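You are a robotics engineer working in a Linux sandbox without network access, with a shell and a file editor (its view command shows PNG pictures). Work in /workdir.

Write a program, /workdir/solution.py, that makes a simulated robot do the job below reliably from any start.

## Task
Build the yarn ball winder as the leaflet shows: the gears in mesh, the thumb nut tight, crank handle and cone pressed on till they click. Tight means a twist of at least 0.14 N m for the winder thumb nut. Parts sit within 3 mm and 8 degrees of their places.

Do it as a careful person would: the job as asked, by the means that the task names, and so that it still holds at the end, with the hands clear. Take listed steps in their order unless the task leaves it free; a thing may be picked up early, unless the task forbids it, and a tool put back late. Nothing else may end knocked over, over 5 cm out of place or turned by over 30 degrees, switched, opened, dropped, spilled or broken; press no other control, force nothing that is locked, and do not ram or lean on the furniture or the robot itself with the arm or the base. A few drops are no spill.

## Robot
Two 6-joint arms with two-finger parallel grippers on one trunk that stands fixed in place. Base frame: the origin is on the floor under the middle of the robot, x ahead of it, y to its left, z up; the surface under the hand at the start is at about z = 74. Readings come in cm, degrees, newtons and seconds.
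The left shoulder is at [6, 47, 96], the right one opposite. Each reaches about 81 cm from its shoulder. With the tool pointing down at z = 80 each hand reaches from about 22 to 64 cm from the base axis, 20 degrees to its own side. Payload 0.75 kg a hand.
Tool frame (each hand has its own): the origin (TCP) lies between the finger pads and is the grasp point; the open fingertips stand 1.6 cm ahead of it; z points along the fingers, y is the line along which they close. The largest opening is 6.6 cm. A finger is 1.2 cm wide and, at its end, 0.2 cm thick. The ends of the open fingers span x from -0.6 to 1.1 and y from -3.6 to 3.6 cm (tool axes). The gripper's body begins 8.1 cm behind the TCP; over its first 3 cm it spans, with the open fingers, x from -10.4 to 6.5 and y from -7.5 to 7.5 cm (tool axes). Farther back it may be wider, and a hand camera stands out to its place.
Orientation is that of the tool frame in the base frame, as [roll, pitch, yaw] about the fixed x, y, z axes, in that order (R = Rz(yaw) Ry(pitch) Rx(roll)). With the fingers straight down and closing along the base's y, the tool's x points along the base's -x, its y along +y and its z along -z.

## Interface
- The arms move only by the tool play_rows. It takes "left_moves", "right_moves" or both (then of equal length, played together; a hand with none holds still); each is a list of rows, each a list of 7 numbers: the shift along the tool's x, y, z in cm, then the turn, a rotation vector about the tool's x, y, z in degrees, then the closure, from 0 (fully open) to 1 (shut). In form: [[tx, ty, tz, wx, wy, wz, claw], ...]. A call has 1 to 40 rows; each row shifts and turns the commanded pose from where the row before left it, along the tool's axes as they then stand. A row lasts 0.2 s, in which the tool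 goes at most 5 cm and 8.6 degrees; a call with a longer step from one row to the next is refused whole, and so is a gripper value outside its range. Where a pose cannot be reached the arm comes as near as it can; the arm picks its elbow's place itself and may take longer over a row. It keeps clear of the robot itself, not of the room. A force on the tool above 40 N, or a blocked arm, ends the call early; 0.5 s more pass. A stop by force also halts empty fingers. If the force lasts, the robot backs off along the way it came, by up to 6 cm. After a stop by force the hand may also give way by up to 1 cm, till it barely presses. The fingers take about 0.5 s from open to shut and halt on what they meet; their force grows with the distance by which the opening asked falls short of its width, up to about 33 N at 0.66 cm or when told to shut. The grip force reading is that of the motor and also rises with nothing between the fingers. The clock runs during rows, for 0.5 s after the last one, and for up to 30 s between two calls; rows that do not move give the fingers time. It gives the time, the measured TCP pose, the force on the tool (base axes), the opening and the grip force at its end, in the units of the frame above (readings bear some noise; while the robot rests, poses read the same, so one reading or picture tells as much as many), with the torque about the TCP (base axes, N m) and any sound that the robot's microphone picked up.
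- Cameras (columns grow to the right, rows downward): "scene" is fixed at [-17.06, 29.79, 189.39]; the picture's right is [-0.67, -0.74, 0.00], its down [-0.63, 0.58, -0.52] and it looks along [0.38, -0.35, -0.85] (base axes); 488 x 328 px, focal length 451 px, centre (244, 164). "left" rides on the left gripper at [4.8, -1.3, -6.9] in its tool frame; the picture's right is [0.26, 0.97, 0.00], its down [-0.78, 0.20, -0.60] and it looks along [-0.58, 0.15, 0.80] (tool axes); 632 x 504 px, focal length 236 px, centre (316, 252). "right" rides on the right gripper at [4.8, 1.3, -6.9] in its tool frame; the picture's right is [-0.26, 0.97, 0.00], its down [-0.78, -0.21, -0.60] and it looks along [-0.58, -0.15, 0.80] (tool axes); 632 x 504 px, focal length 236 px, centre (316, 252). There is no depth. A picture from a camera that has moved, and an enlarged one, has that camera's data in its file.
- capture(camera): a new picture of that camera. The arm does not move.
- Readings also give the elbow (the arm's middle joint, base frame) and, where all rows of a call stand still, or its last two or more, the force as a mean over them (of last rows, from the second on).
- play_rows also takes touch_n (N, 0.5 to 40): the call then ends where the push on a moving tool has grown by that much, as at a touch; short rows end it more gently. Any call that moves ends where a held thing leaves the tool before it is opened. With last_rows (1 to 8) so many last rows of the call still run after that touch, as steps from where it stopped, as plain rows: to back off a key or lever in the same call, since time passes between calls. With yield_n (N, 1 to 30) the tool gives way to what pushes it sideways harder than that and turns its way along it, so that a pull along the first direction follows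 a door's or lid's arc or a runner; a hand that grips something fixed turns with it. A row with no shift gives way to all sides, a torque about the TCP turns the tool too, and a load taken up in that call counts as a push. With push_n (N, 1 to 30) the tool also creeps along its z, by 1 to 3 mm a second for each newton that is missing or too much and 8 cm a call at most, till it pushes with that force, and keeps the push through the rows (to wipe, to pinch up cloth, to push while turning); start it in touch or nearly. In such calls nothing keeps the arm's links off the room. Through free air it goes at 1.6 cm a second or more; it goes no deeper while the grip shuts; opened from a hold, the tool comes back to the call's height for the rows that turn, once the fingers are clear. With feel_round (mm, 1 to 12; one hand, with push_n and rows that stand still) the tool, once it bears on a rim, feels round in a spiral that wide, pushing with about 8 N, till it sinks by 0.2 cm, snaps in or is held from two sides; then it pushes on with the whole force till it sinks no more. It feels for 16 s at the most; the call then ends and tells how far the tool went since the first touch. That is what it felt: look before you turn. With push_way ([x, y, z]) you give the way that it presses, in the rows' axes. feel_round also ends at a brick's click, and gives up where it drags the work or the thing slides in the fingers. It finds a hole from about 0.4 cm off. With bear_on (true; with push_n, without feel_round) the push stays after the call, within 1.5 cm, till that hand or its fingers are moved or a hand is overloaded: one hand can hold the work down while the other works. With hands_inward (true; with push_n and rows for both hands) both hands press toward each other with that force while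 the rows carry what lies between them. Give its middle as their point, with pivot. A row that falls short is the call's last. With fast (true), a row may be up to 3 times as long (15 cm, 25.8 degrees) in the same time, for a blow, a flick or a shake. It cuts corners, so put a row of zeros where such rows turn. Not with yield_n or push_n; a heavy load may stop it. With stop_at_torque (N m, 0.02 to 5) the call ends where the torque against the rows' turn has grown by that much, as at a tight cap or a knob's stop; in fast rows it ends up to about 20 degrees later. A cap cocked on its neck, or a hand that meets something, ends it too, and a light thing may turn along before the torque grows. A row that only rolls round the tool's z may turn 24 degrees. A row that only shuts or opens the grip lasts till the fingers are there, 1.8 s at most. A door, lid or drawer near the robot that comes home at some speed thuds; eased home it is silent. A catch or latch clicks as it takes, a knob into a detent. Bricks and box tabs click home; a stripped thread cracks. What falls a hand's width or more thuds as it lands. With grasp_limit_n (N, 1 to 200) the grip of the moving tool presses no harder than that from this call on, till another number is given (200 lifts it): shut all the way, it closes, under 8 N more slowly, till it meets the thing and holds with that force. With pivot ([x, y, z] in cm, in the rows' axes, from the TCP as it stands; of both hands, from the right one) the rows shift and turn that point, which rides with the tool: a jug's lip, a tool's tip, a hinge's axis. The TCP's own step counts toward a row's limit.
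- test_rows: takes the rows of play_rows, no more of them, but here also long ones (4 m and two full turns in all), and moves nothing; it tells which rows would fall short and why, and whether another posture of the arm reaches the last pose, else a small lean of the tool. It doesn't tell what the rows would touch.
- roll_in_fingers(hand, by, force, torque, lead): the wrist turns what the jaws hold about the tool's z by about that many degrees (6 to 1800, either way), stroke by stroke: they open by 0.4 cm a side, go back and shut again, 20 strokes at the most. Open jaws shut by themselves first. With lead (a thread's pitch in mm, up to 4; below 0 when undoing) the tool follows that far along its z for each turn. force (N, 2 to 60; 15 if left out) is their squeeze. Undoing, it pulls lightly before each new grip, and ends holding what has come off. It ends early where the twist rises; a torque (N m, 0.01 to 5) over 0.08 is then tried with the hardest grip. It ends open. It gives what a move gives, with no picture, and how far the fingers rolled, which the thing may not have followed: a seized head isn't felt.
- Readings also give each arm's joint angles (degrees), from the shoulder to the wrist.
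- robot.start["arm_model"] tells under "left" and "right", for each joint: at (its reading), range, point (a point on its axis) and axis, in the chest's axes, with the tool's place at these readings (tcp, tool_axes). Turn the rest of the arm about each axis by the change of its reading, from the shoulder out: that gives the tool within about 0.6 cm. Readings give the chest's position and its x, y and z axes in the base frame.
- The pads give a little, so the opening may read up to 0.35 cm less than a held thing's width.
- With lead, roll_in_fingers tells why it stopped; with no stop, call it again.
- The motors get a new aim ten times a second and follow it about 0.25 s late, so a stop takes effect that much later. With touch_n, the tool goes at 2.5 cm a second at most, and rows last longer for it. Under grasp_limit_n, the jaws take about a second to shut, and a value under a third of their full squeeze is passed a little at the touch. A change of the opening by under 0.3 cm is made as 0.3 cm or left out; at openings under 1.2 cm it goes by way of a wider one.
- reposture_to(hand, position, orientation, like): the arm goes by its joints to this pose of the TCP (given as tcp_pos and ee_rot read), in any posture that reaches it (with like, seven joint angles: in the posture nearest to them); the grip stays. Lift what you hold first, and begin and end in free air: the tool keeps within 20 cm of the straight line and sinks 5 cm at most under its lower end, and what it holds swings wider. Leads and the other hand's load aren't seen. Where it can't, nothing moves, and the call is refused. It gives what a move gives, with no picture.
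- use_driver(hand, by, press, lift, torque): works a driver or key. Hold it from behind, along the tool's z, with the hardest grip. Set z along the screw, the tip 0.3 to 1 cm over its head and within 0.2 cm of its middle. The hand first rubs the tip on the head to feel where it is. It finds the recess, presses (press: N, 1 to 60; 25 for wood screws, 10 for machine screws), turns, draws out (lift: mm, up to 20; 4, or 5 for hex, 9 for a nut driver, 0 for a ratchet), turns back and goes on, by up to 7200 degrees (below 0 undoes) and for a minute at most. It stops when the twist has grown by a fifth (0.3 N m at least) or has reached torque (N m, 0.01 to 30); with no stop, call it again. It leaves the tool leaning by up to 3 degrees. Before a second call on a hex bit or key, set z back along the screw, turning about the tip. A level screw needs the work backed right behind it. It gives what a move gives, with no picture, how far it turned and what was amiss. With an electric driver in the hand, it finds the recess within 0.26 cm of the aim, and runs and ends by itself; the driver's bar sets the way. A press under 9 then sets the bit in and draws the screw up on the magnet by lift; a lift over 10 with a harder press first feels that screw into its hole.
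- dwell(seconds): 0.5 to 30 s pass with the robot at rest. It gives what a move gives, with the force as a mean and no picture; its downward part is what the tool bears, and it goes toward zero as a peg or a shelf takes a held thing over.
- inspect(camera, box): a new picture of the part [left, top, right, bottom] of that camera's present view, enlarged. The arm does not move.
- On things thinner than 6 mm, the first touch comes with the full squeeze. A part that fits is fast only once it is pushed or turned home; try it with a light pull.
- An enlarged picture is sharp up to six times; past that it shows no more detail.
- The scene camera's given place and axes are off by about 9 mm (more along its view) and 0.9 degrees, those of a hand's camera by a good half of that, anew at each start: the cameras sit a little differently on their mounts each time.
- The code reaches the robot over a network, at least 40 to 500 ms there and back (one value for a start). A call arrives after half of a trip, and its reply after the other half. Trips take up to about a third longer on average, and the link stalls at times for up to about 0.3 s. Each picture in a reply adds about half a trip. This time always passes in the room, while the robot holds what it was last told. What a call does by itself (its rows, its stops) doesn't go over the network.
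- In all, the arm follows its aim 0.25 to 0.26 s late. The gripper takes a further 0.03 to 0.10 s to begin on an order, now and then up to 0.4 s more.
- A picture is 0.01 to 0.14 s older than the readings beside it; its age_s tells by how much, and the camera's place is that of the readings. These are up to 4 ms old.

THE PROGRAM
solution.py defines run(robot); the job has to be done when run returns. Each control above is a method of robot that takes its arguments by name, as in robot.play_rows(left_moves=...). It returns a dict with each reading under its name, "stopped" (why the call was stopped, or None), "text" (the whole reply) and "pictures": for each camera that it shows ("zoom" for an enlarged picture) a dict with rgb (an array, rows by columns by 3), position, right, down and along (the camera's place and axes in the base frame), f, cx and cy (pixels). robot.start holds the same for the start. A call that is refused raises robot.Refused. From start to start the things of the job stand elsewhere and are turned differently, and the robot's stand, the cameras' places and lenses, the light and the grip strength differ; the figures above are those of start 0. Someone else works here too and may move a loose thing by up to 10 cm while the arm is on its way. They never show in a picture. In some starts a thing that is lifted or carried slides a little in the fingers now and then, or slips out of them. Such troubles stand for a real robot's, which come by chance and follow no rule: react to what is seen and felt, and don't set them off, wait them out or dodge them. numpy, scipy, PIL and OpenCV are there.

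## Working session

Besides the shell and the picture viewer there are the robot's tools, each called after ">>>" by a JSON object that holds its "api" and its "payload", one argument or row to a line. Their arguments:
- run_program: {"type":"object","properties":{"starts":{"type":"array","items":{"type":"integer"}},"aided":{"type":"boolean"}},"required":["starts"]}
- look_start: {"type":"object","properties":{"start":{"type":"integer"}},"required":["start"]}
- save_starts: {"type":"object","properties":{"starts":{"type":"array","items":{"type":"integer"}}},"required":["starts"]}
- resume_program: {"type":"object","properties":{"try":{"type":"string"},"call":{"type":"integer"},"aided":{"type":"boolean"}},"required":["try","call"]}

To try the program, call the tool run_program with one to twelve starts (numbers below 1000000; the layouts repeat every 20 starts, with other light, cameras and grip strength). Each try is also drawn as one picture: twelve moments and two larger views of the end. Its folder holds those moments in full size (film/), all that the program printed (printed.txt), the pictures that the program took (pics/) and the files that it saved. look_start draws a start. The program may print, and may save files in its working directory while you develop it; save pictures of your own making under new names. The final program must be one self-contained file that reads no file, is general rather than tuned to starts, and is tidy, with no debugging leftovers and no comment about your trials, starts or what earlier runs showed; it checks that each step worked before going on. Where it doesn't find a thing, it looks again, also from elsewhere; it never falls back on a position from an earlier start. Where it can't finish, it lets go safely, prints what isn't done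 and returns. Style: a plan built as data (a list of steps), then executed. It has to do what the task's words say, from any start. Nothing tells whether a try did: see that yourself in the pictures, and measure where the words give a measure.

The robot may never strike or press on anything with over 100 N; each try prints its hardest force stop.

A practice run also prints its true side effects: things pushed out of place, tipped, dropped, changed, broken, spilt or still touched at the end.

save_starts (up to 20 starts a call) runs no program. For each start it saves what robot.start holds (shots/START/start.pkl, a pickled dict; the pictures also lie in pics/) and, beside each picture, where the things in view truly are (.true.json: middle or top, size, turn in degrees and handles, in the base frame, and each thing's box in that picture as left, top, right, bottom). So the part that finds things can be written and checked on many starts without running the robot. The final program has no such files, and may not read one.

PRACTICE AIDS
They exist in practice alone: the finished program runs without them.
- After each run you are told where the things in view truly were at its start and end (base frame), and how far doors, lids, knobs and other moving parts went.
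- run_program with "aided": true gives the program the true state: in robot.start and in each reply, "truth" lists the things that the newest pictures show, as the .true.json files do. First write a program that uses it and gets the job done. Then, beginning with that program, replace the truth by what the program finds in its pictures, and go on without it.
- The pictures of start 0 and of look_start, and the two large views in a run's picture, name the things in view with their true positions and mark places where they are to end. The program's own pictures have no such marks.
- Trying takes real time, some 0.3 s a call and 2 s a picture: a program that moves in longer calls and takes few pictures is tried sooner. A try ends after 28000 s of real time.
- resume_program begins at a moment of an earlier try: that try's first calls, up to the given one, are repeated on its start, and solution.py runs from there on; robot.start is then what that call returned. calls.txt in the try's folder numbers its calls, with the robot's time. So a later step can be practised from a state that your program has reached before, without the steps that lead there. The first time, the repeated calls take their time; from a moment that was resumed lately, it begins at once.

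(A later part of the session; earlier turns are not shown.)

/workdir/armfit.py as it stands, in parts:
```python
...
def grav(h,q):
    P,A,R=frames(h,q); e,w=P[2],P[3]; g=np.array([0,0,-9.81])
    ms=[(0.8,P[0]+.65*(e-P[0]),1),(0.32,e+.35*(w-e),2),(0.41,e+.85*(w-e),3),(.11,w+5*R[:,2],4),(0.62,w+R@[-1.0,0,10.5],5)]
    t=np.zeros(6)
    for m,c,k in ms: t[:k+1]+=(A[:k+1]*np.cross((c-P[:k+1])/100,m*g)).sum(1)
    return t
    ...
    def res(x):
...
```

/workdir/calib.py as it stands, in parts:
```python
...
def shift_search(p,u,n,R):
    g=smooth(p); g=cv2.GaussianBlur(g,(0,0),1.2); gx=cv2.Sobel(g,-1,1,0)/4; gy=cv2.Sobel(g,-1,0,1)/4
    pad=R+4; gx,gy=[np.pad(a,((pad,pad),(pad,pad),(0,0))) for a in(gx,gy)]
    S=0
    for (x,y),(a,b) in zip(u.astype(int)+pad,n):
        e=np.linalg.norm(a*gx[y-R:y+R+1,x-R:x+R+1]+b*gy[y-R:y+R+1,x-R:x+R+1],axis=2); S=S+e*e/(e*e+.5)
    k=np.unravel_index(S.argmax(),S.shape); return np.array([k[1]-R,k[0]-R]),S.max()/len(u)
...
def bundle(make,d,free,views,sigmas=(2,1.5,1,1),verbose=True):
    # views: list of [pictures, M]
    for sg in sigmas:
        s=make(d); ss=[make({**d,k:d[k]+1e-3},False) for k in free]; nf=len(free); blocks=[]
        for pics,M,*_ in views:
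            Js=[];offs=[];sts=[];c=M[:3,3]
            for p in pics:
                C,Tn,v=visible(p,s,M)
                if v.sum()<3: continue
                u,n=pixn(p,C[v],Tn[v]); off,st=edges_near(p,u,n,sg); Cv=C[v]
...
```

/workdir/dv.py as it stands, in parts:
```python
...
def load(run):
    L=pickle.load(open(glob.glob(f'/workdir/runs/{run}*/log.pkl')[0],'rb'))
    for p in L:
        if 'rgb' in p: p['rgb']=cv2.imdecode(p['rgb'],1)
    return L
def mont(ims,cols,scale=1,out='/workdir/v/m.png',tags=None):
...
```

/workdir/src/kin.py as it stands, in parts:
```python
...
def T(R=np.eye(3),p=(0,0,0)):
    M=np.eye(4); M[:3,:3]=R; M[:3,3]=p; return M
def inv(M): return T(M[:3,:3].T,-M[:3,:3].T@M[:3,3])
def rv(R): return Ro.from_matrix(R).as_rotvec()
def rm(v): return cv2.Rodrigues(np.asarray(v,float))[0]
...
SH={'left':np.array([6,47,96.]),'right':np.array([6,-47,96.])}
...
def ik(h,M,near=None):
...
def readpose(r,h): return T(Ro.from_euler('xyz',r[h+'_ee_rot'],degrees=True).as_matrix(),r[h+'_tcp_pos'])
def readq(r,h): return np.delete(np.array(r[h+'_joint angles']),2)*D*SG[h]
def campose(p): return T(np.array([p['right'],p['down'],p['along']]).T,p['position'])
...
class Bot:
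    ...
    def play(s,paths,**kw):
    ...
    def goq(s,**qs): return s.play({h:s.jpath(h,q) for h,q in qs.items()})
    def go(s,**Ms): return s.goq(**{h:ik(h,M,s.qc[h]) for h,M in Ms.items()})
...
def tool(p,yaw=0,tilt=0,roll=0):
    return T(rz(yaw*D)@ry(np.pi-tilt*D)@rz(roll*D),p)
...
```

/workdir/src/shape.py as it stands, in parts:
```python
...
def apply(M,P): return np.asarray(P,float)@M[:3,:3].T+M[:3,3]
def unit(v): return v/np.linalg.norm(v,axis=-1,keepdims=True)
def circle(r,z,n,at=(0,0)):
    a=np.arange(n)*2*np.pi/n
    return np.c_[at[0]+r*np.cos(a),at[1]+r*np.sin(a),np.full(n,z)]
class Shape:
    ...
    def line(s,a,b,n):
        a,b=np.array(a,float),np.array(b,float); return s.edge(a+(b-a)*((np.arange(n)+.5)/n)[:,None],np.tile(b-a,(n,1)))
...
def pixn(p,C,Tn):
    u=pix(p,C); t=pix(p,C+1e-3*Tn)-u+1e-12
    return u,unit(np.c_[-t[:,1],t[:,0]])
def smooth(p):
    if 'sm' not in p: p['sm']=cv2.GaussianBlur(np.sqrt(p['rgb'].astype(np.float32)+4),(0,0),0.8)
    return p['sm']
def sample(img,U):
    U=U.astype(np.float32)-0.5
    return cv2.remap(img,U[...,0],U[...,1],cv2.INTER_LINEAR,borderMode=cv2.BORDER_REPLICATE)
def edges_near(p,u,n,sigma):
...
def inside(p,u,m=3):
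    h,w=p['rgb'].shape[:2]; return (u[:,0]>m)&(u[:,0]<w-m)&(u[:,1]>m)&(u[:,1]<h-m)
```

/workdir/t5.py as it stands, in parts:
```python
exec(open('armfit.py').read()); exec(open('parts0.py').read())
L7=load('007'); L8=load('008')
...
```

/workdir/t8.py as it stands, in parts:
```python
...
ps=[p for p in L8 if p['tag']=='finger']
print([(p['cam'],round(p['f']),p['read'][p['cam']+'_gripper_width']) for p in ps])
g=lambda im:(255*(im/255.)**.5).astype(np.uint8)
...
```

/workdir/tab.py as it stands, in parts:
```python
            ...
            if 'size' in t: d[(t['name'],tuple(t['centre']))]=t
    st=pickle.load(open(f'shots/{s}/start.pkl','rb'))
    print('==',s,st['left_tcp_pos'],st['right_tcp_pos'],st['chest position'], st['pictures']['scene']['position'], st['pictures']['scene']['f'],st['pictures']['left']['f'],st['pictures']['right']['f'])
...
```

View /workdir/v/m.png

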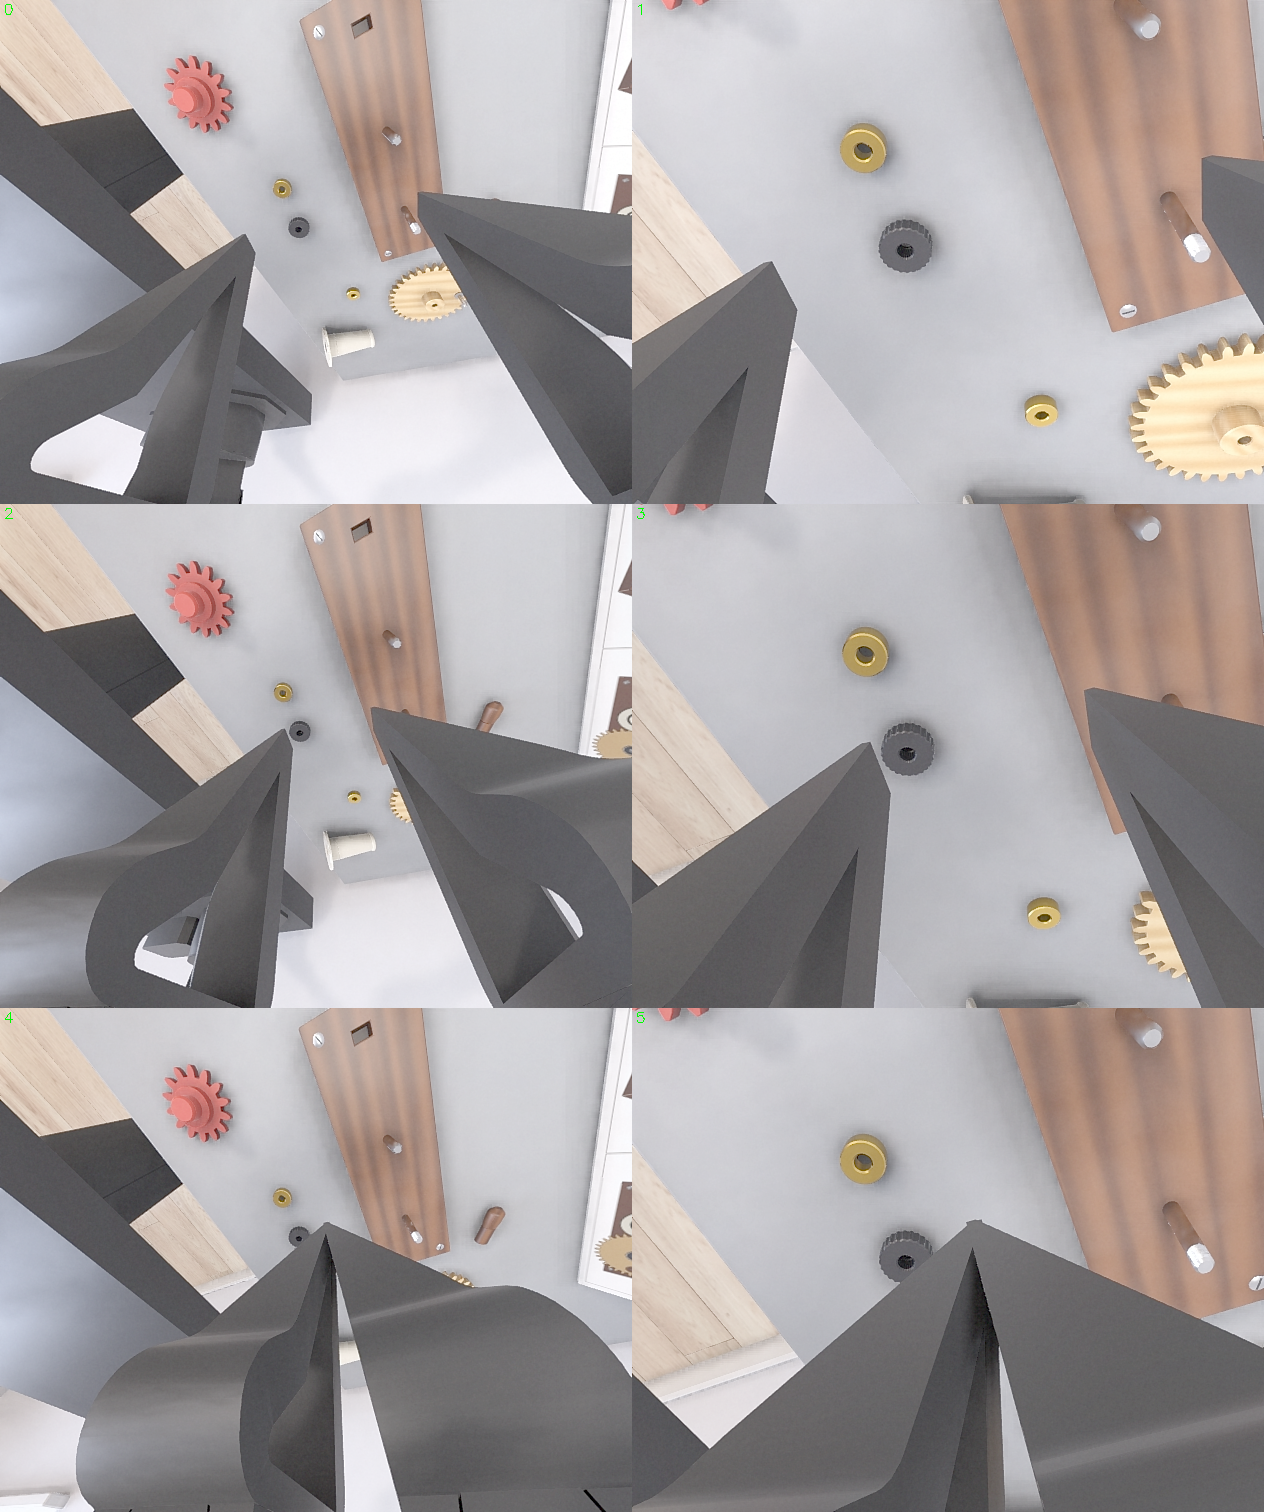

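```bash
cd /workdir && cat > t7.py <<'E'
exec(open('armfit.py').read())
L8=load('008')
ps=[p for p in L8 if p['tag']=='finger' and p['f']>240 and p['cam']=='right']
TC={h:inv(readpose(p['read'],h))@campose(p) for p in L8 if p['tag']=='finger' for h in [p['cam']]}
print(TC)
def corners(d,w,k):
    A=np.array([d['xa'],k*(w/2+d['yi']),1.6]); B=np.array([d['xb'],k*(w/2+d['yi']),1.6]); O=np.array([d['xa'],k*(w/2+d['yo']),1.6])
    return A,B,O,B+3*np.array([d['bx'],k*d['by'],-1]),O+3*np.array([d['ox'],k*d['oy'],-1])
def fing(d,w):
    s=Shape(False)
    for k in(-1,1):
        A,B,O,B2,O2=corners(d,w,k); s.line(A,B,8).line(B,B2,16).line(O,O2,16)
    return s
d=dict(xa=.9,xb=-.1,yi=-.08,yo=.05,bx=-.2,by=.02,ox=.2,oy=.35); keys=list(d)
cam=lambda h,x:inv(T(rm(x[3:]),x[:3]+TC[h][:3,3]-rm(x[3:])@TC[h][:3,3])@TC[h])
clicks=[(ps[0],-1,(139,262),(165,309),(133,264),(130,504),(0,377)),(ps[0],1,(570,158),(570,214),(578,156),(632,322),(632,168)),
 (ps[2],-1,(238,239),(258,290),(231,241),(243,504),(0,415)),(ps[2],1,(453,186),(460,242),(461,184),(578,504),(632,224))]
def f(v):
    dd=dict(zip(keys,v)); M=cam('right',v[8:]); out=[]
    for p,k,*c in clicks:
        u=pix(p,apply(M,corners(dd,p['read']['right_gripper_width'],k))); c=np.array(c,float); out+=list((u[:3]-c[:3]).ravel())
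        for a,b,e in((1,3,3),(2,4,4)):
            t=unit(u[b]-u[a]); out.append(t[0]*(c[e]-u[a])[1]-t[1]*(c[e]-u[a])[0])
    return np.r_[out,v[8:11]/.5,v[11:]/.01]
r=least_squares(f,np.r_[list(d.values()),np.zeros(6)]); print(dict(zip(keys,r.x.round(3))),r.x[8:],r.fun.round(1)); d=dict(zip(keys,r.x))
def pts(d,p,x): s=fing(d,p['w']); M=cam(p['cam'],x); return pixn(p,apply(M,s.P),s.Tn@M[:3,:3].T)
groups=[]
for h in('right','left'):
    g=[p for p in L8 if p['tag']=='finger' and p['cam']==h and p['read'][h+'_gripper_width']>1]
    for p in g: p['w']=p['read'][h+'_gripper_width']
    groups.append(g)
for s in range(20):
    st=pickle.load(open(f'shots/{s}/start.pkl','rb'))
    for h in SH:
        p=dict(st['pictures'][h]); p['cam']=h; p['w']=st[h+'_gripper_width']; groups.append([p])
        assert np.abs(inv(readpose(st,h))@campose(p)-TC[h]).max()<.05,(inv(readpose(st,h))@campose(p)-TC[h])
def score(p,x):
    u,n=pts(d,p,x); k=inside(p,u,5); lum=smooth(p).mean(2)
    a=sample(lum,(u+1.8*n)[None])[0]; b=sample(lum,(u-1.8*n)[None])[0]
    return (np.minimum(abs(a-b),3)*k).mean()
X=[]
import itertools
for g in groups:
    p=min(g,key=lambda p:(p['f'],-p['w'])); best=(-1,)
    s=fing(d,p['w'])
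    for dz in np.arange(-1.2,1.3,.3):
        x=np.r_[0,0,dz,0,0,0]; u,n=pts(d,p,x); k=inside(p,u); dd,sc=shift_search(p,u[k],n[k],30)
        if sc>best[0]: best=(sc,x,dd,u)
    _,x,dd,u=best
    x[:3]=least_squares(lambda v:(pts(d,p,np.r_[v,0,0,0])[0]-u-dd).ravel(),x[:3]).x; X.append(x)
X=np.array(X)
for sg in(4,3,2,1.5,1,1):
    H=np.zeros((8+6*len(X),)*2); G=np.zeros(len(H)); res=[]
    for i,g in enumerate(groups):
        ix=np.r_[np.arange(8),8+6*i+np.arange(6)]; W=np.repeat([1/.4**2,1/.007**2],3)*.3**2; H[ix[8:],ix[8:]]+=W; G[ix[8:]]-=W*X[i]; rr=[]
        for p in g:
            u,n=pts(d,p,X[i]); off,st=edges_near(p,u,n,sg*p['f']/236); st=st*inside(p,u)
            J=np.array([((pts({**d,k:d[k]+1e-4},p,X[i])[0]-u)*n).sum(1) for k in keys]+[((pts(d,p,X[i]+e)[0]-u)*n).sum(1) for e in np.eye(6)*1e-4]).T/1e-4
            w=st/(1+(off/sg/p['f']*236)**2)**2; H[np.ix_(ix,ix)]+=J.T*w@J; G[ix]+=J.T*w@off; rr+=list(abs(off[st>.3]))
        res.append(np.median(rr))
    x=np.linalg.solve(H,G); d={k:d[k]+x[i] for i,k in enumerate(keys)}; X+=x[8:].reshape(-1,6)
print({k:round(float(v),3) for k,v in d.items()},np.sqrt(np.diag(np.linalg.inv(H)))[:8]*.3)
print(np.c_[X[:,:3],X[:,3:]/D,res]); print(X.mean(0),X.std(0))
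pickle.dump((d,X,TC),open('fing.pkl','wb'))
E
python t7.py
```

```text
{'left': array([[ 0.256, -0.775, -0.578,  4.713],
       [ 0.967,  0.205,  0.153, -1.259],
       [-0.001, -0.598,  0.802, -6.883],
       [ 0.   ,  0.   ,  0.   ,  1.   ]]), 'right': array([[-0.255, -0.775, -0.577,  4.745],
       [ 0.967, -0.205, -0.152,  1.165],
       [-0.001, -0.597,  0.802, -6.94 ],
       [ 0.   ,  0.   ,  0.   ,  1.   ]])}
{'xa': np.float64(0.604), 'xb': np.float64(-0.35), 'yi': np.float64(0.01), 'yo': np.float64(0.119), 'bx': np.float64(-0.377), 'by': np.float64(0.112), 'ox': np.float64(-1.577), 'oy': np.float64(4.136)} [ 0.    -0.529  0.606 -0.004 -0.002 -0.   ] [ 0.3 -0.1 -1.3 -0.6 -0.  -0.6  0.9 -4.4 -0.4  1.7 -0.   3.6 -0.5  1.8  0.9  0.4 -0.1 -0.5 -0.8 -2.5  0.2 -0.9 -1.1  6.4  0.2  1.3  0.5  0.  -0.3  1.6 -0.6  6.   0.
 -1.1  1.2 -0.4 -0.2 -0. ]Traceback (most recent call last):
  File "/workdir/t7.py", line 36, in <module>
    assert np.abs(inv(readpose(st,h))@campose(p)-TC[h]).max()<.05,(inv(readpose(st,h))@campose(p)-TC[h])
           ^^^^^^^^^^^^^^^^^^^^^^^^^^^^^^^^^^^^^^^^^^^^^^^^^^^^^^
AssertionError: [[-0.001 -0.001  0.    -0.013]
 [ 0.    -0.    -0.002  0.018]
 [ 0.001  0.001  0.001 -0.076]
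 [ 0.     0.     0.     0.   ]]
```

```bash
cd /workdir && python - <<'E'
import re
s=open('t7.py').read()
s=s.replace("        assert np.abs(inv(readpose(st,h))@campose(p)-TC[h]).max()<.05,(inv(readpose(st,h))@campose(p)-TC[h])\n","        GIV.append((inv(readpose(st,h))@campose(p))[:3,3])\n")
s=s.replace("groups=[]","groups=[];GIV=[]")
s=s.replace("return np.r_[out,v[8:11]/.5,v[11:]/.01]","return np.r_[out,v[8:11]/.5,v[11:]/.01,(v[6:8]-.3)/.05]")
s=s.replace("print(TC)","")
s+="""
GIV=np.array(GIV); print(GIV[::2].mean(0),GIV[::2].std(0),GIV[1::2].mean(0),GIV[1::2].std(0))
ims=[]
for i,p in [(0,groups[0][1]),(0,groups[0][5]),(1,groups[1][1]),(1,groups[1][7]),(2,groups[2][0]),(3,groups[3][0])]:
    im=p['rgb'].copy()
    for u in pts(d,p,X[i])[0]: cv2.circle(im,tuple(u.astype(int)),1,(0,255,0),-1)
    ims.append(im[130:400])
mont(ims,2,1)
"""
open('t7.py','w').write(s)
E
python t7.py
```

```text
{'xa': np.float64(0.495), 'xb': np.float64(-0.471), 'yi': np.float64(0.052), 'yo': np.float64(0.165), 'bx': np.float64(-0.317), 'by': np.float64(0.092), 'ox': np.float64(0.09), 'oy': np.float64(0.643)} [ 0.    -0.414  0.5    0.001 -0.007  0.014] [  2.2   2.1   1.    0.8   1.8   1.7   1.6 -12.4  -1.6   0.1  -0.4   1.8  -1.5   0.1   2.3   3.6  -0.8   1.3  -0.8  -1.5  -0.6   1.   -1.3   6.6   0.5   0.6   1.6  -1.1
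   0.1   0.7  -0.9  -1.3   0.   -0.8   1.    0.1  -0.7   1.4  -4.2   6.9]
{'xa': 0.617, 'xb': -0.353, 'yi': -0.011, 'yo': 0.213, 'bx': -0.353, 'by': 0.098, 'ox': 0.205, 'oy': 0.434} [0.062 0.062 0.001 0.005 0.002 0.001 0.002 0.003]
[[-0.059 -0.406  0.613  0.401  0.334  0.364  0.102]
 [ 0.237 -0.084  0.232 -0.119 -0.018  0.21   0.17 ]
 [ 0.347  0.16   0.345 -0.601 -1.463  0.974  0.336]
 [-0.456  0.183  0.968 -0.168 -0.01   0.826  0.073]
 [-0.431  0.148 -0.482 -0.134  0.13   0.491  0.085]
 [-0.42  -0.289  0.944  0.104 -0.781 -0.277  0.039]
 [ 0.112 -0.033 -1.109  0.022 -0.084 -0.2    0.042]
 [ 0.255 -0.079  0.024 -0.507  0.034  0.044  0.032]
 [-0.315  0.072 -0.289 -0.066  0.274 -0.281  0.065]
 [ 0.122  0.18  -0.629 -0.312  0.506  0.334  0.106]
 [-0.226  0.108  0.375 -0.118 -0.208  0.093  0.069]
 [-0.217  0.289 -0.027  0.341  0.606  0.304  0.06 ]
 [ 0.454 -0.026 -0.615  0.2   -0.017  0.279  0.039]
 [ 0.526  0.121 -0.188  0.439  0.214  0.094  0.05 ]
 [-0.394 -0.161 -0.296  0.216 -0.184 -0.545  0.088]
 [-0.288 -0.251 -0.22  -0.052  0.302  0.156  0.039]
 [ 0.159 -0.134  0.13  -0.45   0.279  0.065  0.081]
 [-0.735  0.094  0.784 -0.139 -0.269  0.511  0.313]
 [ 0.14   0.03   0.29  -0.338 -0.198 -0.169  0.081]
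 [ 0.275 -0.168  0.276 -0.208  0.256 -0.286  0.052]
 [ 0.178  0.439 -0.574 -0.517  0.377 -0.338  0.055]
 [-0.107  0.332  0.274  0.046  0.867  1.91   0.212]
 [-0.296  0.177  0.517  0.231  0.097  0.309  0.05 ]
 [ 0.254 -0.24   0.072  0.165  0.256  0.268  0.046]
 [ 0.053 -0.231 -0.85  -0.275 -0.723 -0.061  0.231]
 [-0.298  0.205 -0.456  0.36   0.045 -0.108  0.043]
 [-0.281 -0.85  -0.306  0.085 -0.337  0.227  0.052]
 [ 0.474  0.659  0.472 -0.547 -0.172 -0.128  0.133]
 [ 0.104 -0.303  0.176 -0.553  0.404 -1.129  0.161]
 [-0.058 -0.412  0.629  0.386  0.288  0.337  0.041]
 [ 0.373 -0.115 -1.036 -0.146 -0.383 -0.123  0.086]
 [ 0.566  0.08   0.036 -0.149  0.087  0.085  0.09 ]
 [ 0.444  0.621 -0.169  0.013  0.113 -0.386  0.043]
 [ 0.278  0.21   0.124 -0.739 -0.63   2.258  0.403]
 [-0.149 -0.188 -0.65   0.008 -0.07  -0.648  0.068]
 [-0.485  0.268  0.792 -0.062 -0.124 -0.043  0.043]
 [-0.266  0.156  0.503  0.178 -0.316 -0.182  0.043]
 [-0.149  0.27   0.006  0.091  0.203  0.103  0.041]
 [ 0.155  0.303 -0.127  0.194 -0.374 -0.29   0.05 ]
 [ 0.285  0.447 -0.107 -0.378  0.292  0.279  0.072]
 [ 0.411 -0.39  -0.478 -0.197 -0.019  0.059  0.041]
 [-0.571  0.272  0.837  0.506 -0.01   1.61   0.155]]
[ 0.     0.035  0.019 -0.001 -0.     0.003] [0.335 0.295 0.524 0.005 0.007 0.011]
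[ 4.762 -1.282 -6.982] [0.05  0.053 0.019] [ 4.827  1.257 -6.969] [0.086 0.082 0.017]
```

View /workdir/v/m.png

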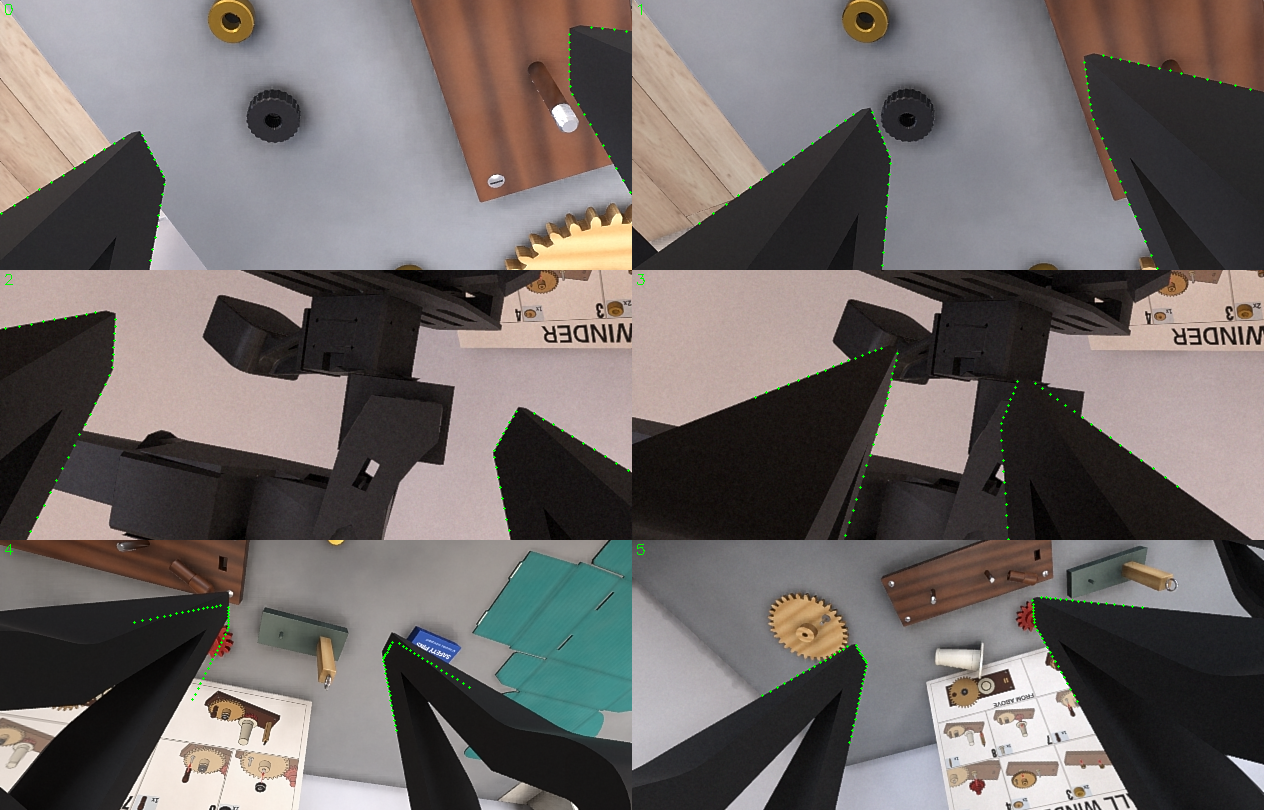

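```bash
cd /workdir
cat > t9.py <<'E'
exec(open('t5.py').read())
p=Lb[0]; Tc=inv(readpose(p['read'],'right'))@campose(p); Tt=Tc@T(rm(x[12:15]*D),x[9:12]); print('handeye',Tt[:3,3]-Tc[:3,3],rv(Tt[:3,:3]@Tc[:3,:3].T)/D)
print(p['read'],p['position'],p['right'])
prev=None
for p in Lb:
    q=ik('right',readpose(p['read'],'right'),readq(p['read'],'right')); qc=p['qc']['right']
    if prev is not None: print((q-qc)/D,np.sign(qc-prev),grav('right',q))
    prev=qc
E
python t9.py
```

```text
 rms [0.103 0.058 0.059 0.113 0.257 0.077] 
 base [ 48.118 -12.     -1.565] off [ 0.34  -0.135  0.199  0.699 -0.821  1.042] cam [-0.586 -0.431  0.396  0.129 -0.476 -0.073] 
 comp [0. 0. 0. 0. 0. 0.] play [0. 0. 0. 0. 0. 0.] scale -0.0025951072839994495
handeye [ 0.256 -0.538  0.574] [0.378 0.233 0.226]
{'stopped': None, 'clock': 7.3, 'left_tcp_pos': [25.0, 25.13, 108.02], 'left_ee_rot': [-179.6, -0.2, 150.2], 'left_wrist_force': [4.7, -5.9, 3.2], 'left_mean force': [4.41, -5.48, 3.26], 'left_ft_torque': [0.22, 0.03, 0.03], 'left_gripper_width': 6.6, 'left_finger_force': 0.0, 'left_joint angles': [48.7, -13.0, 0.0, 100.3, 0.5, 92.8, 18.9], 'left_elbow': [5.39, 47.69, 126.58], 'right_tcp_pos': [49.64, -17.11, 94.8], 'right_ee_rot': [-167.5, 16.9, -39.8], 'right_wrist_force': [-7.5, -5.0, 0.1], 'right_mean force': [-8.56, -4.46, 0.51], 'right_ft_torque': [-0.21, 0.19, 0.11], 'right_gripper_width': 6.6, 'right_finger_force': 0.0, 'right_joint angles': [26.9, 32.4, 0.0, 66.7, 20.9, 76.6, -115.6], 'right_elbow': [24.8, -37.51, 118.2], "right joints allow a turn about the tool's z of": [290.0, -60.0], 'chest position': [0.01, 0.02, 96.01], 'chest axes': [[1.0, 0.0, 0.0], [0.0, 1.0, 0.0], [0.0, 0.0, 1.0]], 'truth': [{'name': 'brass spacer', 'centre': [35.4, -11.2, 74.5], 'size': [2.2, 2.2, 1.0], 'yaw':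 -107.0, 'tilt': 0, 'foot_top_z': [74.0, 75.0]}, {'name': 'brass spacer', 'centre': [37.6, -32.2, 74.5], 'size': [2.2, 2.2, 1.0], 'yaw': -132.0, 'tilt': 0, 'foot_top_z': [74.0, 75.0]}, {'name': 'large gear', 'centre': [49.3, -37.3, 75.7], 'size': [13.5, 13.5, 3.4], 'yaw': -15.0, 'tilt': 0, 'foot_top_z': [74.0, 77.4]}, {'name': 'small gear', 'centre': [32.4, 0.2, 76.0], 'size': [6.3, 6.2, 4.0], 'yaw': 87.0, 'tilt': 0, 'foot_top_z': [74.0, 78.0]}, {'name': 'yarn guide', 'centre': [56.9, 13.3, 80.0], 'size': [1.6, 2.0, 11.6], 'yaw': -108.0, 'tilt': 0, 'foot_top_z': [74.2, 85.7]}, {'name': 'winder thumb nut', 'centre': [34.9, -16.9, 74.6], 'size': [2.8, 2.8, 1.3], 'yaw': 22.0, 'tilt': 0, 'foot_top_z': [74.0, 75.3]}, {'name': 'crank handle', 'centre': [57.8, -24.6, 74.9], 'size': [1.9, 1.9, 4.9], 'yaw': -36.0, 'tilt': 88, 'foot_top_z': [73.7, 76.1]}, {'name': 'winding cone', 'centre': [33.3, -42.6, 76.6], 'size': [7.0, 7.0, 9.2], 'yaw': -90.0, 'tilt': 102, 'foot_top_z': [71.0, 82.1]}, {'name': 'leaflet', 'centre': [77.7, -19.0, 87.3], 'size': [42.0, 19.3, 26.5], 'yaw': -84.0, 'tilt': 0, 'foot_top_z': [74.0, 100.5]}, {'name': 'parts holder', 'centre': [56.0, 10.4, 75.6], 'size': [12.0, 4.8, 3.2], 'yaw': -108.0, 'tilt': 0, 'foot_top_z': [74.0, 77.2]}, {'name': 'teal mailer right inner wall', 'centre': [42.8, 37.7, 74.1], 'handles': [[42.8, 35.1, 74.1]], 'moves': 'turns', 'axis': [-1.0, 0.0, 0.0], 'pivot': [42.8, 41.1, 74.1], 'now': 0.0, 'shut_open': [90.0, 0.0]}, {'name': 'teal mailer right front ear', 'centre': [33.1, 46.1, 74.1], 'handles': [[33.5, 43.8, 74.1]], 'moves': 'turns', 'axis': [-1.0, 0.0, 0.0], 'pivot': [32.9, 49.0, 74.1], 'now': -0.0, 'shut_open': [90.0, 0.0]}, {'name': 'teal mailer right wall top', 'centre': [42.8, 41.4, 74.1], 'moves': 'turns', 'axis': [-1.0, 0.0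, 0.0], 'pivot': [42.8, 41.8, 74.1], 'now': 0.0, 'shut_open': [90.0, 0.0]}, {'name': 'teal mailer right outer wall', 'centre': [42.8, 45.2, 74.1], 'moves': 'turns', 'axis': [-1.0, 0.0, 0.0], 'pivot': [42.8, 48.7, 74.1], 'now': 0.0, 'shut_open': [90.0, 0.0]}]} [ 52.75 -23.35  99.64] [-0.839 -0.529 -0.126]
[-0.075  0.644 -0.255 -0.327  0.09  -0.14 ] [ 1. -1.  1. -1. -1.  1.] [ 0.     7.349  3.228  0.422 -0.124  0.001]
[-0.171 -0.331 -0.181 -0.61   0.218  0.23 ] [-1.  1. -1.  1.  1. -1.] [ 0.     7.643  3.426 -0.128 -0.04  -0.003]
[-0.18   0.77  -0.163 -0.274  0.556  0.062] [ 1. -1.  1. -1. -1.  1.] [ 0.     4.794  2.835  0.388 -0.2   -0.004]
[ 0.038  0.015 -0.122 -0.559  0.26  -0.237] [-1.  1. -1.  1.  1.  1.] [ 0.     7.978  3.486  0.182 -0.017  0.004]
[ 0.162  0.29  -0.766 -0.534  0.434  0.35 ] [-1.  1. -1.  1.  1. -1.] [ 0.     8.529  3.529 -0.036  0.027  0.003]
[ 0.039  1.851 -1.218 -0.319  1.006  0.2  ] [ 1. -1.  1. -1. -1. -1.] [ 0.     8.228  3.542  0.107  0.054 -0.009]
[-0.001  1.195 -0.295 -0.404  0.345 -0.347] [-1. -1.  1.  1. -1.  1.] [0.    6.986 3.592 0.112 0.163 0.013]
[ 0.317 -0.414  0.383 -0.089  0.05   0.1  ] [ 1.  1. -1. -1.  1.  1.] [0.    6.971 3.508 0.268 0.038 0.001]
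[ 0.011 -0.402 -0.304 -0.389  0.316  0.49 ] [-1.  1.  1.  1. -1. -1.] [ 0.     7.241  3.5   -0.143  0.095  0.002]
[ 0.076  1.021 -0.556 -0.647  0.61   0.24 ] [-1. -1.  1.  1. -1. -1.] [ 0.     5.821  3.591 -0.189  0.245 -0.006]
[ 0.073  0.263 -0.539 -0.237  0.593  0.105] [ 1.  1. -1. -1.  1. -1.] [ 0.     7.574  3.565  0.148  0.063 -0.01 ]
[ 0.225  0.287 -0.927 -0.674  0.787  0.061] [-1.  1. -1.  1.  1.  1.] [ 0.     8.228  3.522 -0.085  0.02   0.007]
[ 0.092  1.433 -0.375 -0.474  0.199  0.224] [ 1. -1.  1. -1. -1. -1.] [ 0.     7.683  3.611  0.098  0.11  -0.008]
[ 0.275  1.321 -0.397 -0.517  0.352 -0.094] [-1. -1.  1.  1. -1.  1.] [0.    7.187 3.615 0.02  0.134 0.006]
[-0.094  0.434 -0.741  0.13   0.462 -0.554] [ 1.  1.  1. -1. -1.  1.] [ 0.     6.646  3.086  0.372 -0.069  0.005]
[ 0.126  0.86   0.617 -0.689 -0.418  0.46 ] [-1. -1. -1.  1.  1. -1.] [ 0.     6.348  3.566 -0.031  0.219  0.006]
[-0.053  0.893 -0.281 -0.33   0.445  0.007] [ 1. -1.  1. -1. -1.  1.] [0.    5.148 3.157 0.196 0.192 0.003]
[ 0.145 -0.238  0.157 -0.767  0.09   0.56 ] [-1.  1. -1.  1.  1. -1.] [ 0.     6.264  3.646 -0.039  0.252  0.002]
[ 0.122  0.187 -0.323 -0.55   0.115  0.103] [ 1.  1. -1. -1.  1. -1.] [ 0.     8.599  3.486  0.238 -0.01  -0.01 ]
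[ 0.066  2.153 -1.684 -0.5    0.888 -0.289] [-1. -1.  1.  1. -1.  1.] [ 0.     8.269  3.381  0.136 -0.103 -0.01 ]
[ 0.215  1.723 -1.474 -0.641  0.832  0.458] [-1.  1. -1.  1.  1. -1.] [ 0.     8.359  3.469  0.001 -0.025 -0.002]
[-0.074  1.163 -0.582  0.053  0.487 -0.306] [ 1. -1.  1. -1. -1.  1.] [ 0.     6.343  2.792  0.409 -0.231 -0.01 ]
[ 0.138  0.156 -0.77  -0.41   0.583  0.109] [-1.  1. -1.  1.  1. -1.] [ 0.     7.829  3.495  0.102 -0.008 -0.003]
[ 0.273  3.394 -7.011 -0.697  3.749  0.151] [-1.  1. -1.  1.  1.  1.] [ 0.     8.777  3.17  -0.009 -0.262 -0.014]
[-0.011  1.122 -0.69  -0.098  0.678  0.032] [ 1. -1.  1. -1. -1. -1.] [ 0.     5.777  2.943  0.326 -0.064 -0.008]
```

```bash
cd /workdir && cat > src/e4.py <<'E'
def main(b,robot):
    np.set_printoptions(precision=2,suppress=True,linewidth=170)
    h='right'
    def rep(M):
        b.r=robot.reposture_to(hand=h,position=[float(v) for v in M[:3,3]],orientation=[float(v) for v in Ro.from_matrix(M[:3,:3]).as_euler('xyz',degrees=True)])
        b.cmd[h]=M; b.qc[h]=ik(h,M,readq(b.r,h)); show('rep')
    def show(t):
        q=ik(h,readpose(b.r,h),readq(b.r,h)); print(t,round(b.r['clock'],1),(q-b.qc[h])/D,readpose(b.r,h)[:3,3]-b.cmd[h][:3,3],b.r[h+'_wrist_force']); b.log.append(dict(t=t,q=q,qc=b.qc[h]))
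    b.go(left=tool([25,30,108],-30,0))
    rep(tool([45,-15,92],30,10)); print(b.r['text'])
    b.r=robot.dwell(seconds=2); show('dwell')
    for sgn,n in((1,8),(-1,14),(1,10)):
        for k in range(n):
            b.goq(right=b.qc[h]+sgn*.15*D); show(sgn)
    b.r=robot.dwell(seconds=5); show('dwell')
    for k in range(3):
        rep(tool([35,-25,100],-30+30*k,0)); rep(tool([45,-15,92],30,10))
    M=tool([28,-25,80],0,0); b.go(right=M); show('pre')
    for k in range(4):
        b.play({h:[T(p=[0,0,-.5])@b.cmd[h]]}); show('down')
    b.play({h:[T(p=[0,0,-.2*k])@b.cmd[h] for k in range(1,30)]},touch_n=3); print(b.r['text'])
    b.r=robot.dwell(seconds=1); print(b.r['text'])
    b.r=robot.play_rows(right_moves=[[0,0,-1,0,0,0,0]]*3); print(b.r['text'])
E
cat src/kin.py src/e4.py > solution.py
```

```text
(no output)
```

>>> {"api": "run_program", "payload": {
  "starts": [13],
  "aided": true
}}

```text
start 13: the program ran to its end; ended at 59 s after 50 calls; force stops 0; side effects: none; picture: runs/009_start13/film.png
truly, at the start (base frame, cm): brass spacer middle [35.4, -11.2, 74.5], turned -107.0 degrees; brass spacer middle [37.6, -32.2, 74.5], turned -132.0 degrees; large gear middle [49.3, -37.3, 75.7], turned -15.0 degrees; small gear middle [32.4, 0.2, 76.0], turned 87.0 degrees; yarn guide middle [56.9, 13.3, 80.0], turned -108.0 degrees; winder thumb nut middle [34.9, -16.9, 74.6], turned 22.0 degrees; crank handle middle [57.8, -24.6, 74.9], turned -36.0 degrees; winding cone middle [33.3, -42.6, 76.6], turned -90.0 degrees; leaflet middle [77.7, -19.0, 87.3], turned -84.0 degrees; parts holder middle [56.0, 10.4, 75.6], turned -108.0 degrees
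truly, at the end (base frame, cm): brass spacer middle [35.4, -11.2, 74.5], turned -107.0 degrees; brass spacer middle [37.6, -32.2, 74.5], turned -132.0 degrees; large gear middle [49.3, -37.3, 75.7], turned -15.0 degrees; small gear middle [32.4, 0.2, 76.0], turned 87.0 degrees; yarn guide middle [56.9, 13.3, 80.0], turned -108.0 degrees; winder thumb nut middle [34.9, -16.9, 74.6], turned 22.0 degrees; crank handle middle [57.8, -24.6, 74.9], turned -36.0 degrees; winding cone middle [33.3, -42.6, 76.6], turned -90.0 degrees; teal mailer right front ear middle [33.1, 46.1, 74.1], turned to -0.0 degrees (shut 90.0, open 0.0); teal mailer right inner wall middle [42.8, 37.7, 74.1], turned to 0.0 degrees (shut 90.0, open 0.0); teal mailer right wall top middle [42.8, 41.4, 74.1], turned to 0.0 degrees (shut 90.0, open 0.0); teal mailer right outer wall middle [42.8, 45.2, 74.1], turned to 0.0 degrees (shut 90.0, open 0.0); teal mailer front wall middle [33.0, 59.0, 74.1], turned to 0.0 degrees (shut 90.0, open 0.0)
truly, parts that move: teal mailer right front ear turns from 90 (shut) to 0 (open) degrees: -0 at the start, -0 to -0 on the way, -0 at the end; teal mailer right inner wall turns from 90 (shut) to 0 (open) degrees: 0 at the start, 0 to 0 on the way, 0 at the end; teal mailer right wall top turns from 90 (shut) to 0 (open) degrees: 0 at the start, 0 to 0 on the way, 0 at the end; teal mailer right outer wall turns from 90 (shut) to 0 (open) degrees: 0 at the start, 0 to 0 on the way, 0 at the end; teal mailer front wall turns from 90 (shut) to 0 (open) degrees: 0 at the start, 0 to 0 on the way, 0 at the end
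 now lies on the row's line, as far along as the tool got
clock: 55.9
left_tcp_pos: [24.85, 30.13, 107.98]
left_ee_rot: [-179.5, 0.5, 150.0]
left_wrist_force: [0.7, -0.2, 0.0]
left_ft_torque: [0.04, 0.03, -0.01]
left_gripper_width: 6.6
left_finger_force: 0.0
left_joint angles: [41.5, -20.3, 0.0, 107.0, 0.4, 92.8, 11.5]
left_elbow: [2.41, 50.19, 126.2]
right_tcp_pos: [27.95, -25.02, 75.56]
right_ee_rot: [-179.8, -0.3, -179.8]
right_wrist_force: [-2.6, -2.2, 0.5]
right_ft_torque: [0.1, -0.23, 0.09]
right_gripper_width: 6.6
right_finger_force: 0.0
right_joint angles: [45.0, 21.5, 0.0, 129.3, 0.2, 29.6, 44.5]
right_elbow: [17.7, -35.31, 121.7]
right joints allow a turn about the tool's z of: [130.0, -220.0]
chest position: [0.01, 0.02, 96.01]
chest axes: [[1.0, 0.0, 0.0], [0.0, 1.0, 0.0], [0.0, 0.0, 1.0]]
stopped in row 14 (right hand): the force on the tool changed by as much as was asked; the commanded pose now lies on the row's line, as far along as the tool got
clock: 57.5
left_tcp_pos: [24.85, 30.13, 107.98]
left_ee_rot: [-179.5, 0.5, 150.0]
left_wrist_force: [0.9, -1.7, -0.5]
left_mean force: [0.81, -0.91, 0.18]
left_ft_torque: [0.0, -0.02, 0.0]
left_gripper_width: 6.6
left_finger_force: 0.0
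left_joint angles: [41.5, -20.3, 0.0, 107.0, 0.4, 92.8, 11.5]
left_elbow: [2.41, 50.19, 126.2]
right_tcp_pos: [27.96, -25.01, 75.57]
right_ee_rot: [-179.9, -0.3, -179.9]
right_wrist_force: [-1.4, -1.6, 0.1]
right_mean force: [-2.27, -2.11, -0.13]
right_ft_torque: [0.17, -0.22, 0.08]
right_gripper_width: 6.6
right_finger_force: 0.1
right_joint angles: [45.0, 21.5, 0.0, 129.3, 0.3, 29.6, 44.5]
right_elbow: [17.7, -35.31, 121.7]
chest position: [0.01, 0.02, 96.01]
chest axes: [[1.0, 0.0, 0.0], [0.0, 1.0, 0.0], [0.0, 0.0, 1.0]]
clock: 58.7
left_tcp_pos: [24.85, 30.13, 107.98]
left_ee_rot: [-179.5, 0.5, 150.0]
left_wrist_force: [0.6, -0.7, 0.4]
left_ft_torque: [0.03, 0.02, 0.01]
left_gripper_width: 6.6
left_finger_force: 0.1
left_joint angles: [41.5, -20.4, 0.0, 107.0, 0.4, 92.8, 11.5]
left_elbow: [2.41, 50.19, 126.2]
right_tcp_pos: [27.78, -25.24, 78.03]
right_ee_rot: [-179.3, -0.7, 179.9]
right_wrist_force: [1.3, -0.1, -7.3]
right_ft_torque: [0.21, -0.15, -0.06]
right_gripper_width: 6.6
right_finger_force: 0.1
right_joint angles: [44.9, 17.0, 0.0, 129.3, 0.1, 34.7, 44.8]
right_elbow: [16.21, -36.78, 122.89]
right joints allow a turn about the tool's z of: [130.0, -220.0]
chest position: [0.01, 0.02, 96.01]
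chest axes: [[1.0, 0.0, 0.0], [0.0, 1.0, 0.0], [0.0, 0.0, 1.0]]
```

```bash
cd /workdir && grep -v '^left_\|^chest\|^right_\(g\|f\|e\|j\)' runs/009_start13/printed.txt | head -75; cat runs/009_start13/calls.txt | tail -8
```

```text
rep 3.5 [0.24 0.13 0.33 0.07 0.13 0.22] [-0.32  0.04 -0.31] [0.6, 0.0, 4.2]
clock: 3.5
right_tcp_pos: [44.68, -14.96, 91.69]
right_wrist_force: [0.6, 0.0, 4.2]
dwell 6.1 [0.2  0.43 0.34 0.01 0.04 0.22] [-0.28  0.   -0.57] [-5.5, -4.3, 0.3]
1 7.0 [ 0.02  0.36  0.37 -0.1  -0.16  0.02] [-0.11 -0.11 -0.5 ] [0.0, -0.4, 2.5]
1 7.8 [-0.12  0.15  0.35  0.11 -0.25 -0.18] [-0.03 -0.12 -0.31] [-1.0, -0.4, 3.0]
1 8.6 [-0.1   0.17  0.19 -0.12 -0.24 -0.12] [ 0.06 -0.11 -0.24] [-0.2, -0.1, 3.2]
1 9.4 [-0.04  0.39  0.05 -0.16 -0.09 -0.1 ] [ 0.03 -0.08 -0.37] [-2.3, -1.4, 1.4]
1 10.4 [-0.15  0.3  -0.02 -0.04 -0.11 -0.23] [ 0.11 -0.1  -0.25] [-1.4, -0.8, 3.7]
1 11.2 [-0.27  0.28  0.11  0.13 -0.12 -0.38] [ 0.09 -0.18 -0.3 ] [0.2, 1.2, 3.2]
1 12.1 [-0.16  0.28  0.07  0.04 -0.14 -0.28] [ 0.07 -0.11 -0.28] [1.2, -0.3, 3.2]
1 12.9 [-0.1   0.33  0.22 -0.13 -0.17 -0.11] [ 0.01 -0.15 -0.39] [-2.3, -2.0, 1.0]
-1 13.7 [ 0.03  0.49  0.55  0.05 -0.11  0.01] [-0.25 -0.17 -0.71] [2.7, 1.9, 1.9]
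-1 14.6 [0.03 0.67 0.54 0.21 0.16 0.  ] [-0.37 -0.2  -0.88] [-2.5, -2.0, 0.0]
-1 15.4 [ 0.06  0.85  0.29  0.3   0.29 -0.04] [-0.35 -0.11 -0.91] [-6.4, -5.7, -1.4]
-1 16.2 [0.03 1.04 0.34 0.37 0.1  0.06] [-0.33 -0.09 -1.1 ] [2.8, 3.3, 0.7]
-1 17.1 [ 0.16  1.15  0.43 -0.13  0.27  0.17] [-0.38 -0.2  -1.25] [-0.8, -0.6, -2.2]
-1 17.9 [ 0.03  1.3   0.44  0.14  0.44 -0.01] [-0.42 -0.26 -1.39] [-1.4, 0.6, -1.5]
-1 18.7 [0.19 1.46 0.39 0.   0.42 0.17] [-0.46 -0.18 -1.51] [1.5, 1.0, -0.7]
-1 19.5 [0.14 1.59 0.4  0.12 0.43 0.14] [-0.47 -0.19 -1.64] [1.9, 1.3, -2.3]
-1 20.4 [0.28 1.66 0.58 0.   0.37 0.29] [-0.58 -0.17 -1.8 ] [-0.7, -0.5, -5.1]
-1 21.2 [0.2  1.77 0.62 0.2  0.15 0.2 ] [-0.53 -0.14 -1.92] [6.7, 5.3, -3.2]
-1 22.0 [ 0.3   1.93  0.64 -0.07  0.38  0.29] [-0.61 -0.2  -2.09] [3.8, 3.0, -4.0]
-1 22.9 [0.29 1.9  0.69 0.05 0.52 0.29] [-0.67 -0.21 -2.1 ] [2.1, 2.3, -5.5]
-1 23.7 [0.06 1.96 0.47 0.17 0.61 0.06] [-0.51 -0.29 -2.05] [4.3, 4.3, -3.9]
-1 24.5 [0.08 1.94 0.52 0.35 0.52 0.17] [-0.54 -0.22 -2.06] [3.4, 3.8, -5.4]
1 25.4 [-0.08  1.7   0.39  0.12  0.05  0.05] [-0.23 -0.23 -1.74] [10.8, 8.9, -1.6]
1 26.2 [-0.11  1.49  0.27 -0.1   0.25  0.05] [-0.16 -0.3  -1.49] [1.0, 0.3, -3.1]
1 27.0 [-0.07  1.33  0.38 -0.18 -0.06  0.16] [-0.13 -0.26 -1.39] [5.1, 4.4, -2.3]
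1 27.9 [-0.1   1.2   0.15  0.14  0.19  0.1 ] [-0.14 -0.18 -1.16] [2.4, 1.4, -2.1]
1 28.7 [-0.18  1.04  0.15 -0.01 -0.    0.03] [-0.02 -0.22 -1.  ] [0.9, 1.3, -1.2]
1 29.5 [-0.19  0.89  0.2   0.03  0.13 -0.07] [-0.06 -0.26 -0.9 ] [-0.2, 0.0, -0.2]
1 30.4 [-0.2   0.73  0.18  0.03  0.14 -0.15] [-0.04 -0.26 -0.74] [-0.6, -2.0, -1.2]
1 31.2 [-0.21  0.62  0.1  -0.01  0.06 -0.11] [ 0.03 -0.22 -0.6 ] [0.6, 0.4, 0.9]
1 32.1 [-0.11  0.45  0.28 -0.05  0.3  -0.05] [-0.14 -0.27 -0.56] [-3.2, -3.0, 0.5]
1 33.0 [-0.23  0.23  0.3   0.06 -0.21 -0.19] [ 0.04 -0.2  -0.36] [-2.8, -1.0, 1.3]
dwell 38.6 [-0.24  0.36  0.18  0.12 -0.03 -0.31] [ 0.02 -0.2  -0.42] [-1.7, -1.2, 1.5]
rep 40.1 [ 0.07  1.45  0.01 -0.11 -0.2  -0.31] [ 0.12  0.1  -0.93] [8.2, 5.7, -0.6]
rep 41.7 [-0.05  0.5   0.58  0.04  0.54  0.35] [-0.37 -0.36 -0.79] [-6.8, -6.4, 0.5]
rep 43.0 [ 0.05  1.45 -0.   -0.02 -0.3  -0.25] [ 0.14  0.14 -0.92] [8.1, 6.9, 0.5]
rep 44.3 [-0.06  0.24  0.92  0.11  0.25  0.32] [-0.42 -0.38 -0.73] [-7.9, -6.8, -0.4]
rep 45.6 [ 0.23  1.32  0.13 -0.28 -0.41  0.08] [ 0.1   0.14 -0.91] [7.8, 6.6, 0.0]
rep 46.9 [-0.15  0.21  1.01  0.29  0.26 -0.05] [-0.44 -0.43 -0.76] [-8.2, -5.7, 0.6]
pre 48.9 [ 0.01  1.67 -0.5  -0.12  0.31  0.09] [-0.13 -0.16 -0.75] [6.9, 5.0, -5.7]
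down 49.8 [ 0.07  0.76 -0.24 -0.12  0.25  0.16] [-0.1  -0.08 -0.34] [3.0, 2.8, 1.0]
down 50.8 [ 0.01  0.2  -0.03  0.    0.11  0.01] [-0.06 -0.05 -0.1 ] [1.1, 1.3, 4.0]
down 51.6 [ 0.11  0.33 -0.11 -0.12  0.13  0.21] [-0.07 -0.02 -0.15] [1.0, 1.4, 4.0]
down 52.4 [ 0.04  0.09 -0.07  0.    0.26  0.04] [-0.06 -0.03 -0.03] [0.6, 0.9, 4.1]
STOP stopped in row 14 (right hand): the force on the tool changed by as much as was asked; the commanded pose now lies on the row's line, as far along as the tool got
clock: 55.9
right_tcp_pos: [27.95, -25.02, 75.56]
right_wrist_force: [-2.6, -2.2, 0.5]
right joints allow a turn about the tool's z of: [130.0, -220.0]
stopped in row 14 (right hand): the force on the tool changed by as much as was asked; the commanded pose now lies on the row's line, as far along as the tool got
clock: 57.5
right_tcp_pos: [27.96, -25.01, 75.57]
right_wrist_force: [-1.4, -1.6, 0.1]
right_mean force: [-2.27, -2.11, -0.13]
clock: 58.7
right_tcp_pos: [27.78, -25.24, 78.03]
right_wrist_force: [1.3, -0.1, -7.3]
right joints allow a turn about the tool's z of: [130.0, -220.0]
43 48.9 s play_rows
44 49.8 s play_rows
45 50.8 s play_rows
46 51.6 s play_rows
47 52.4 s play_rows
48 55.9 s play_rows
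49 57.5 s dwell
50 58.7 s play_rows
```

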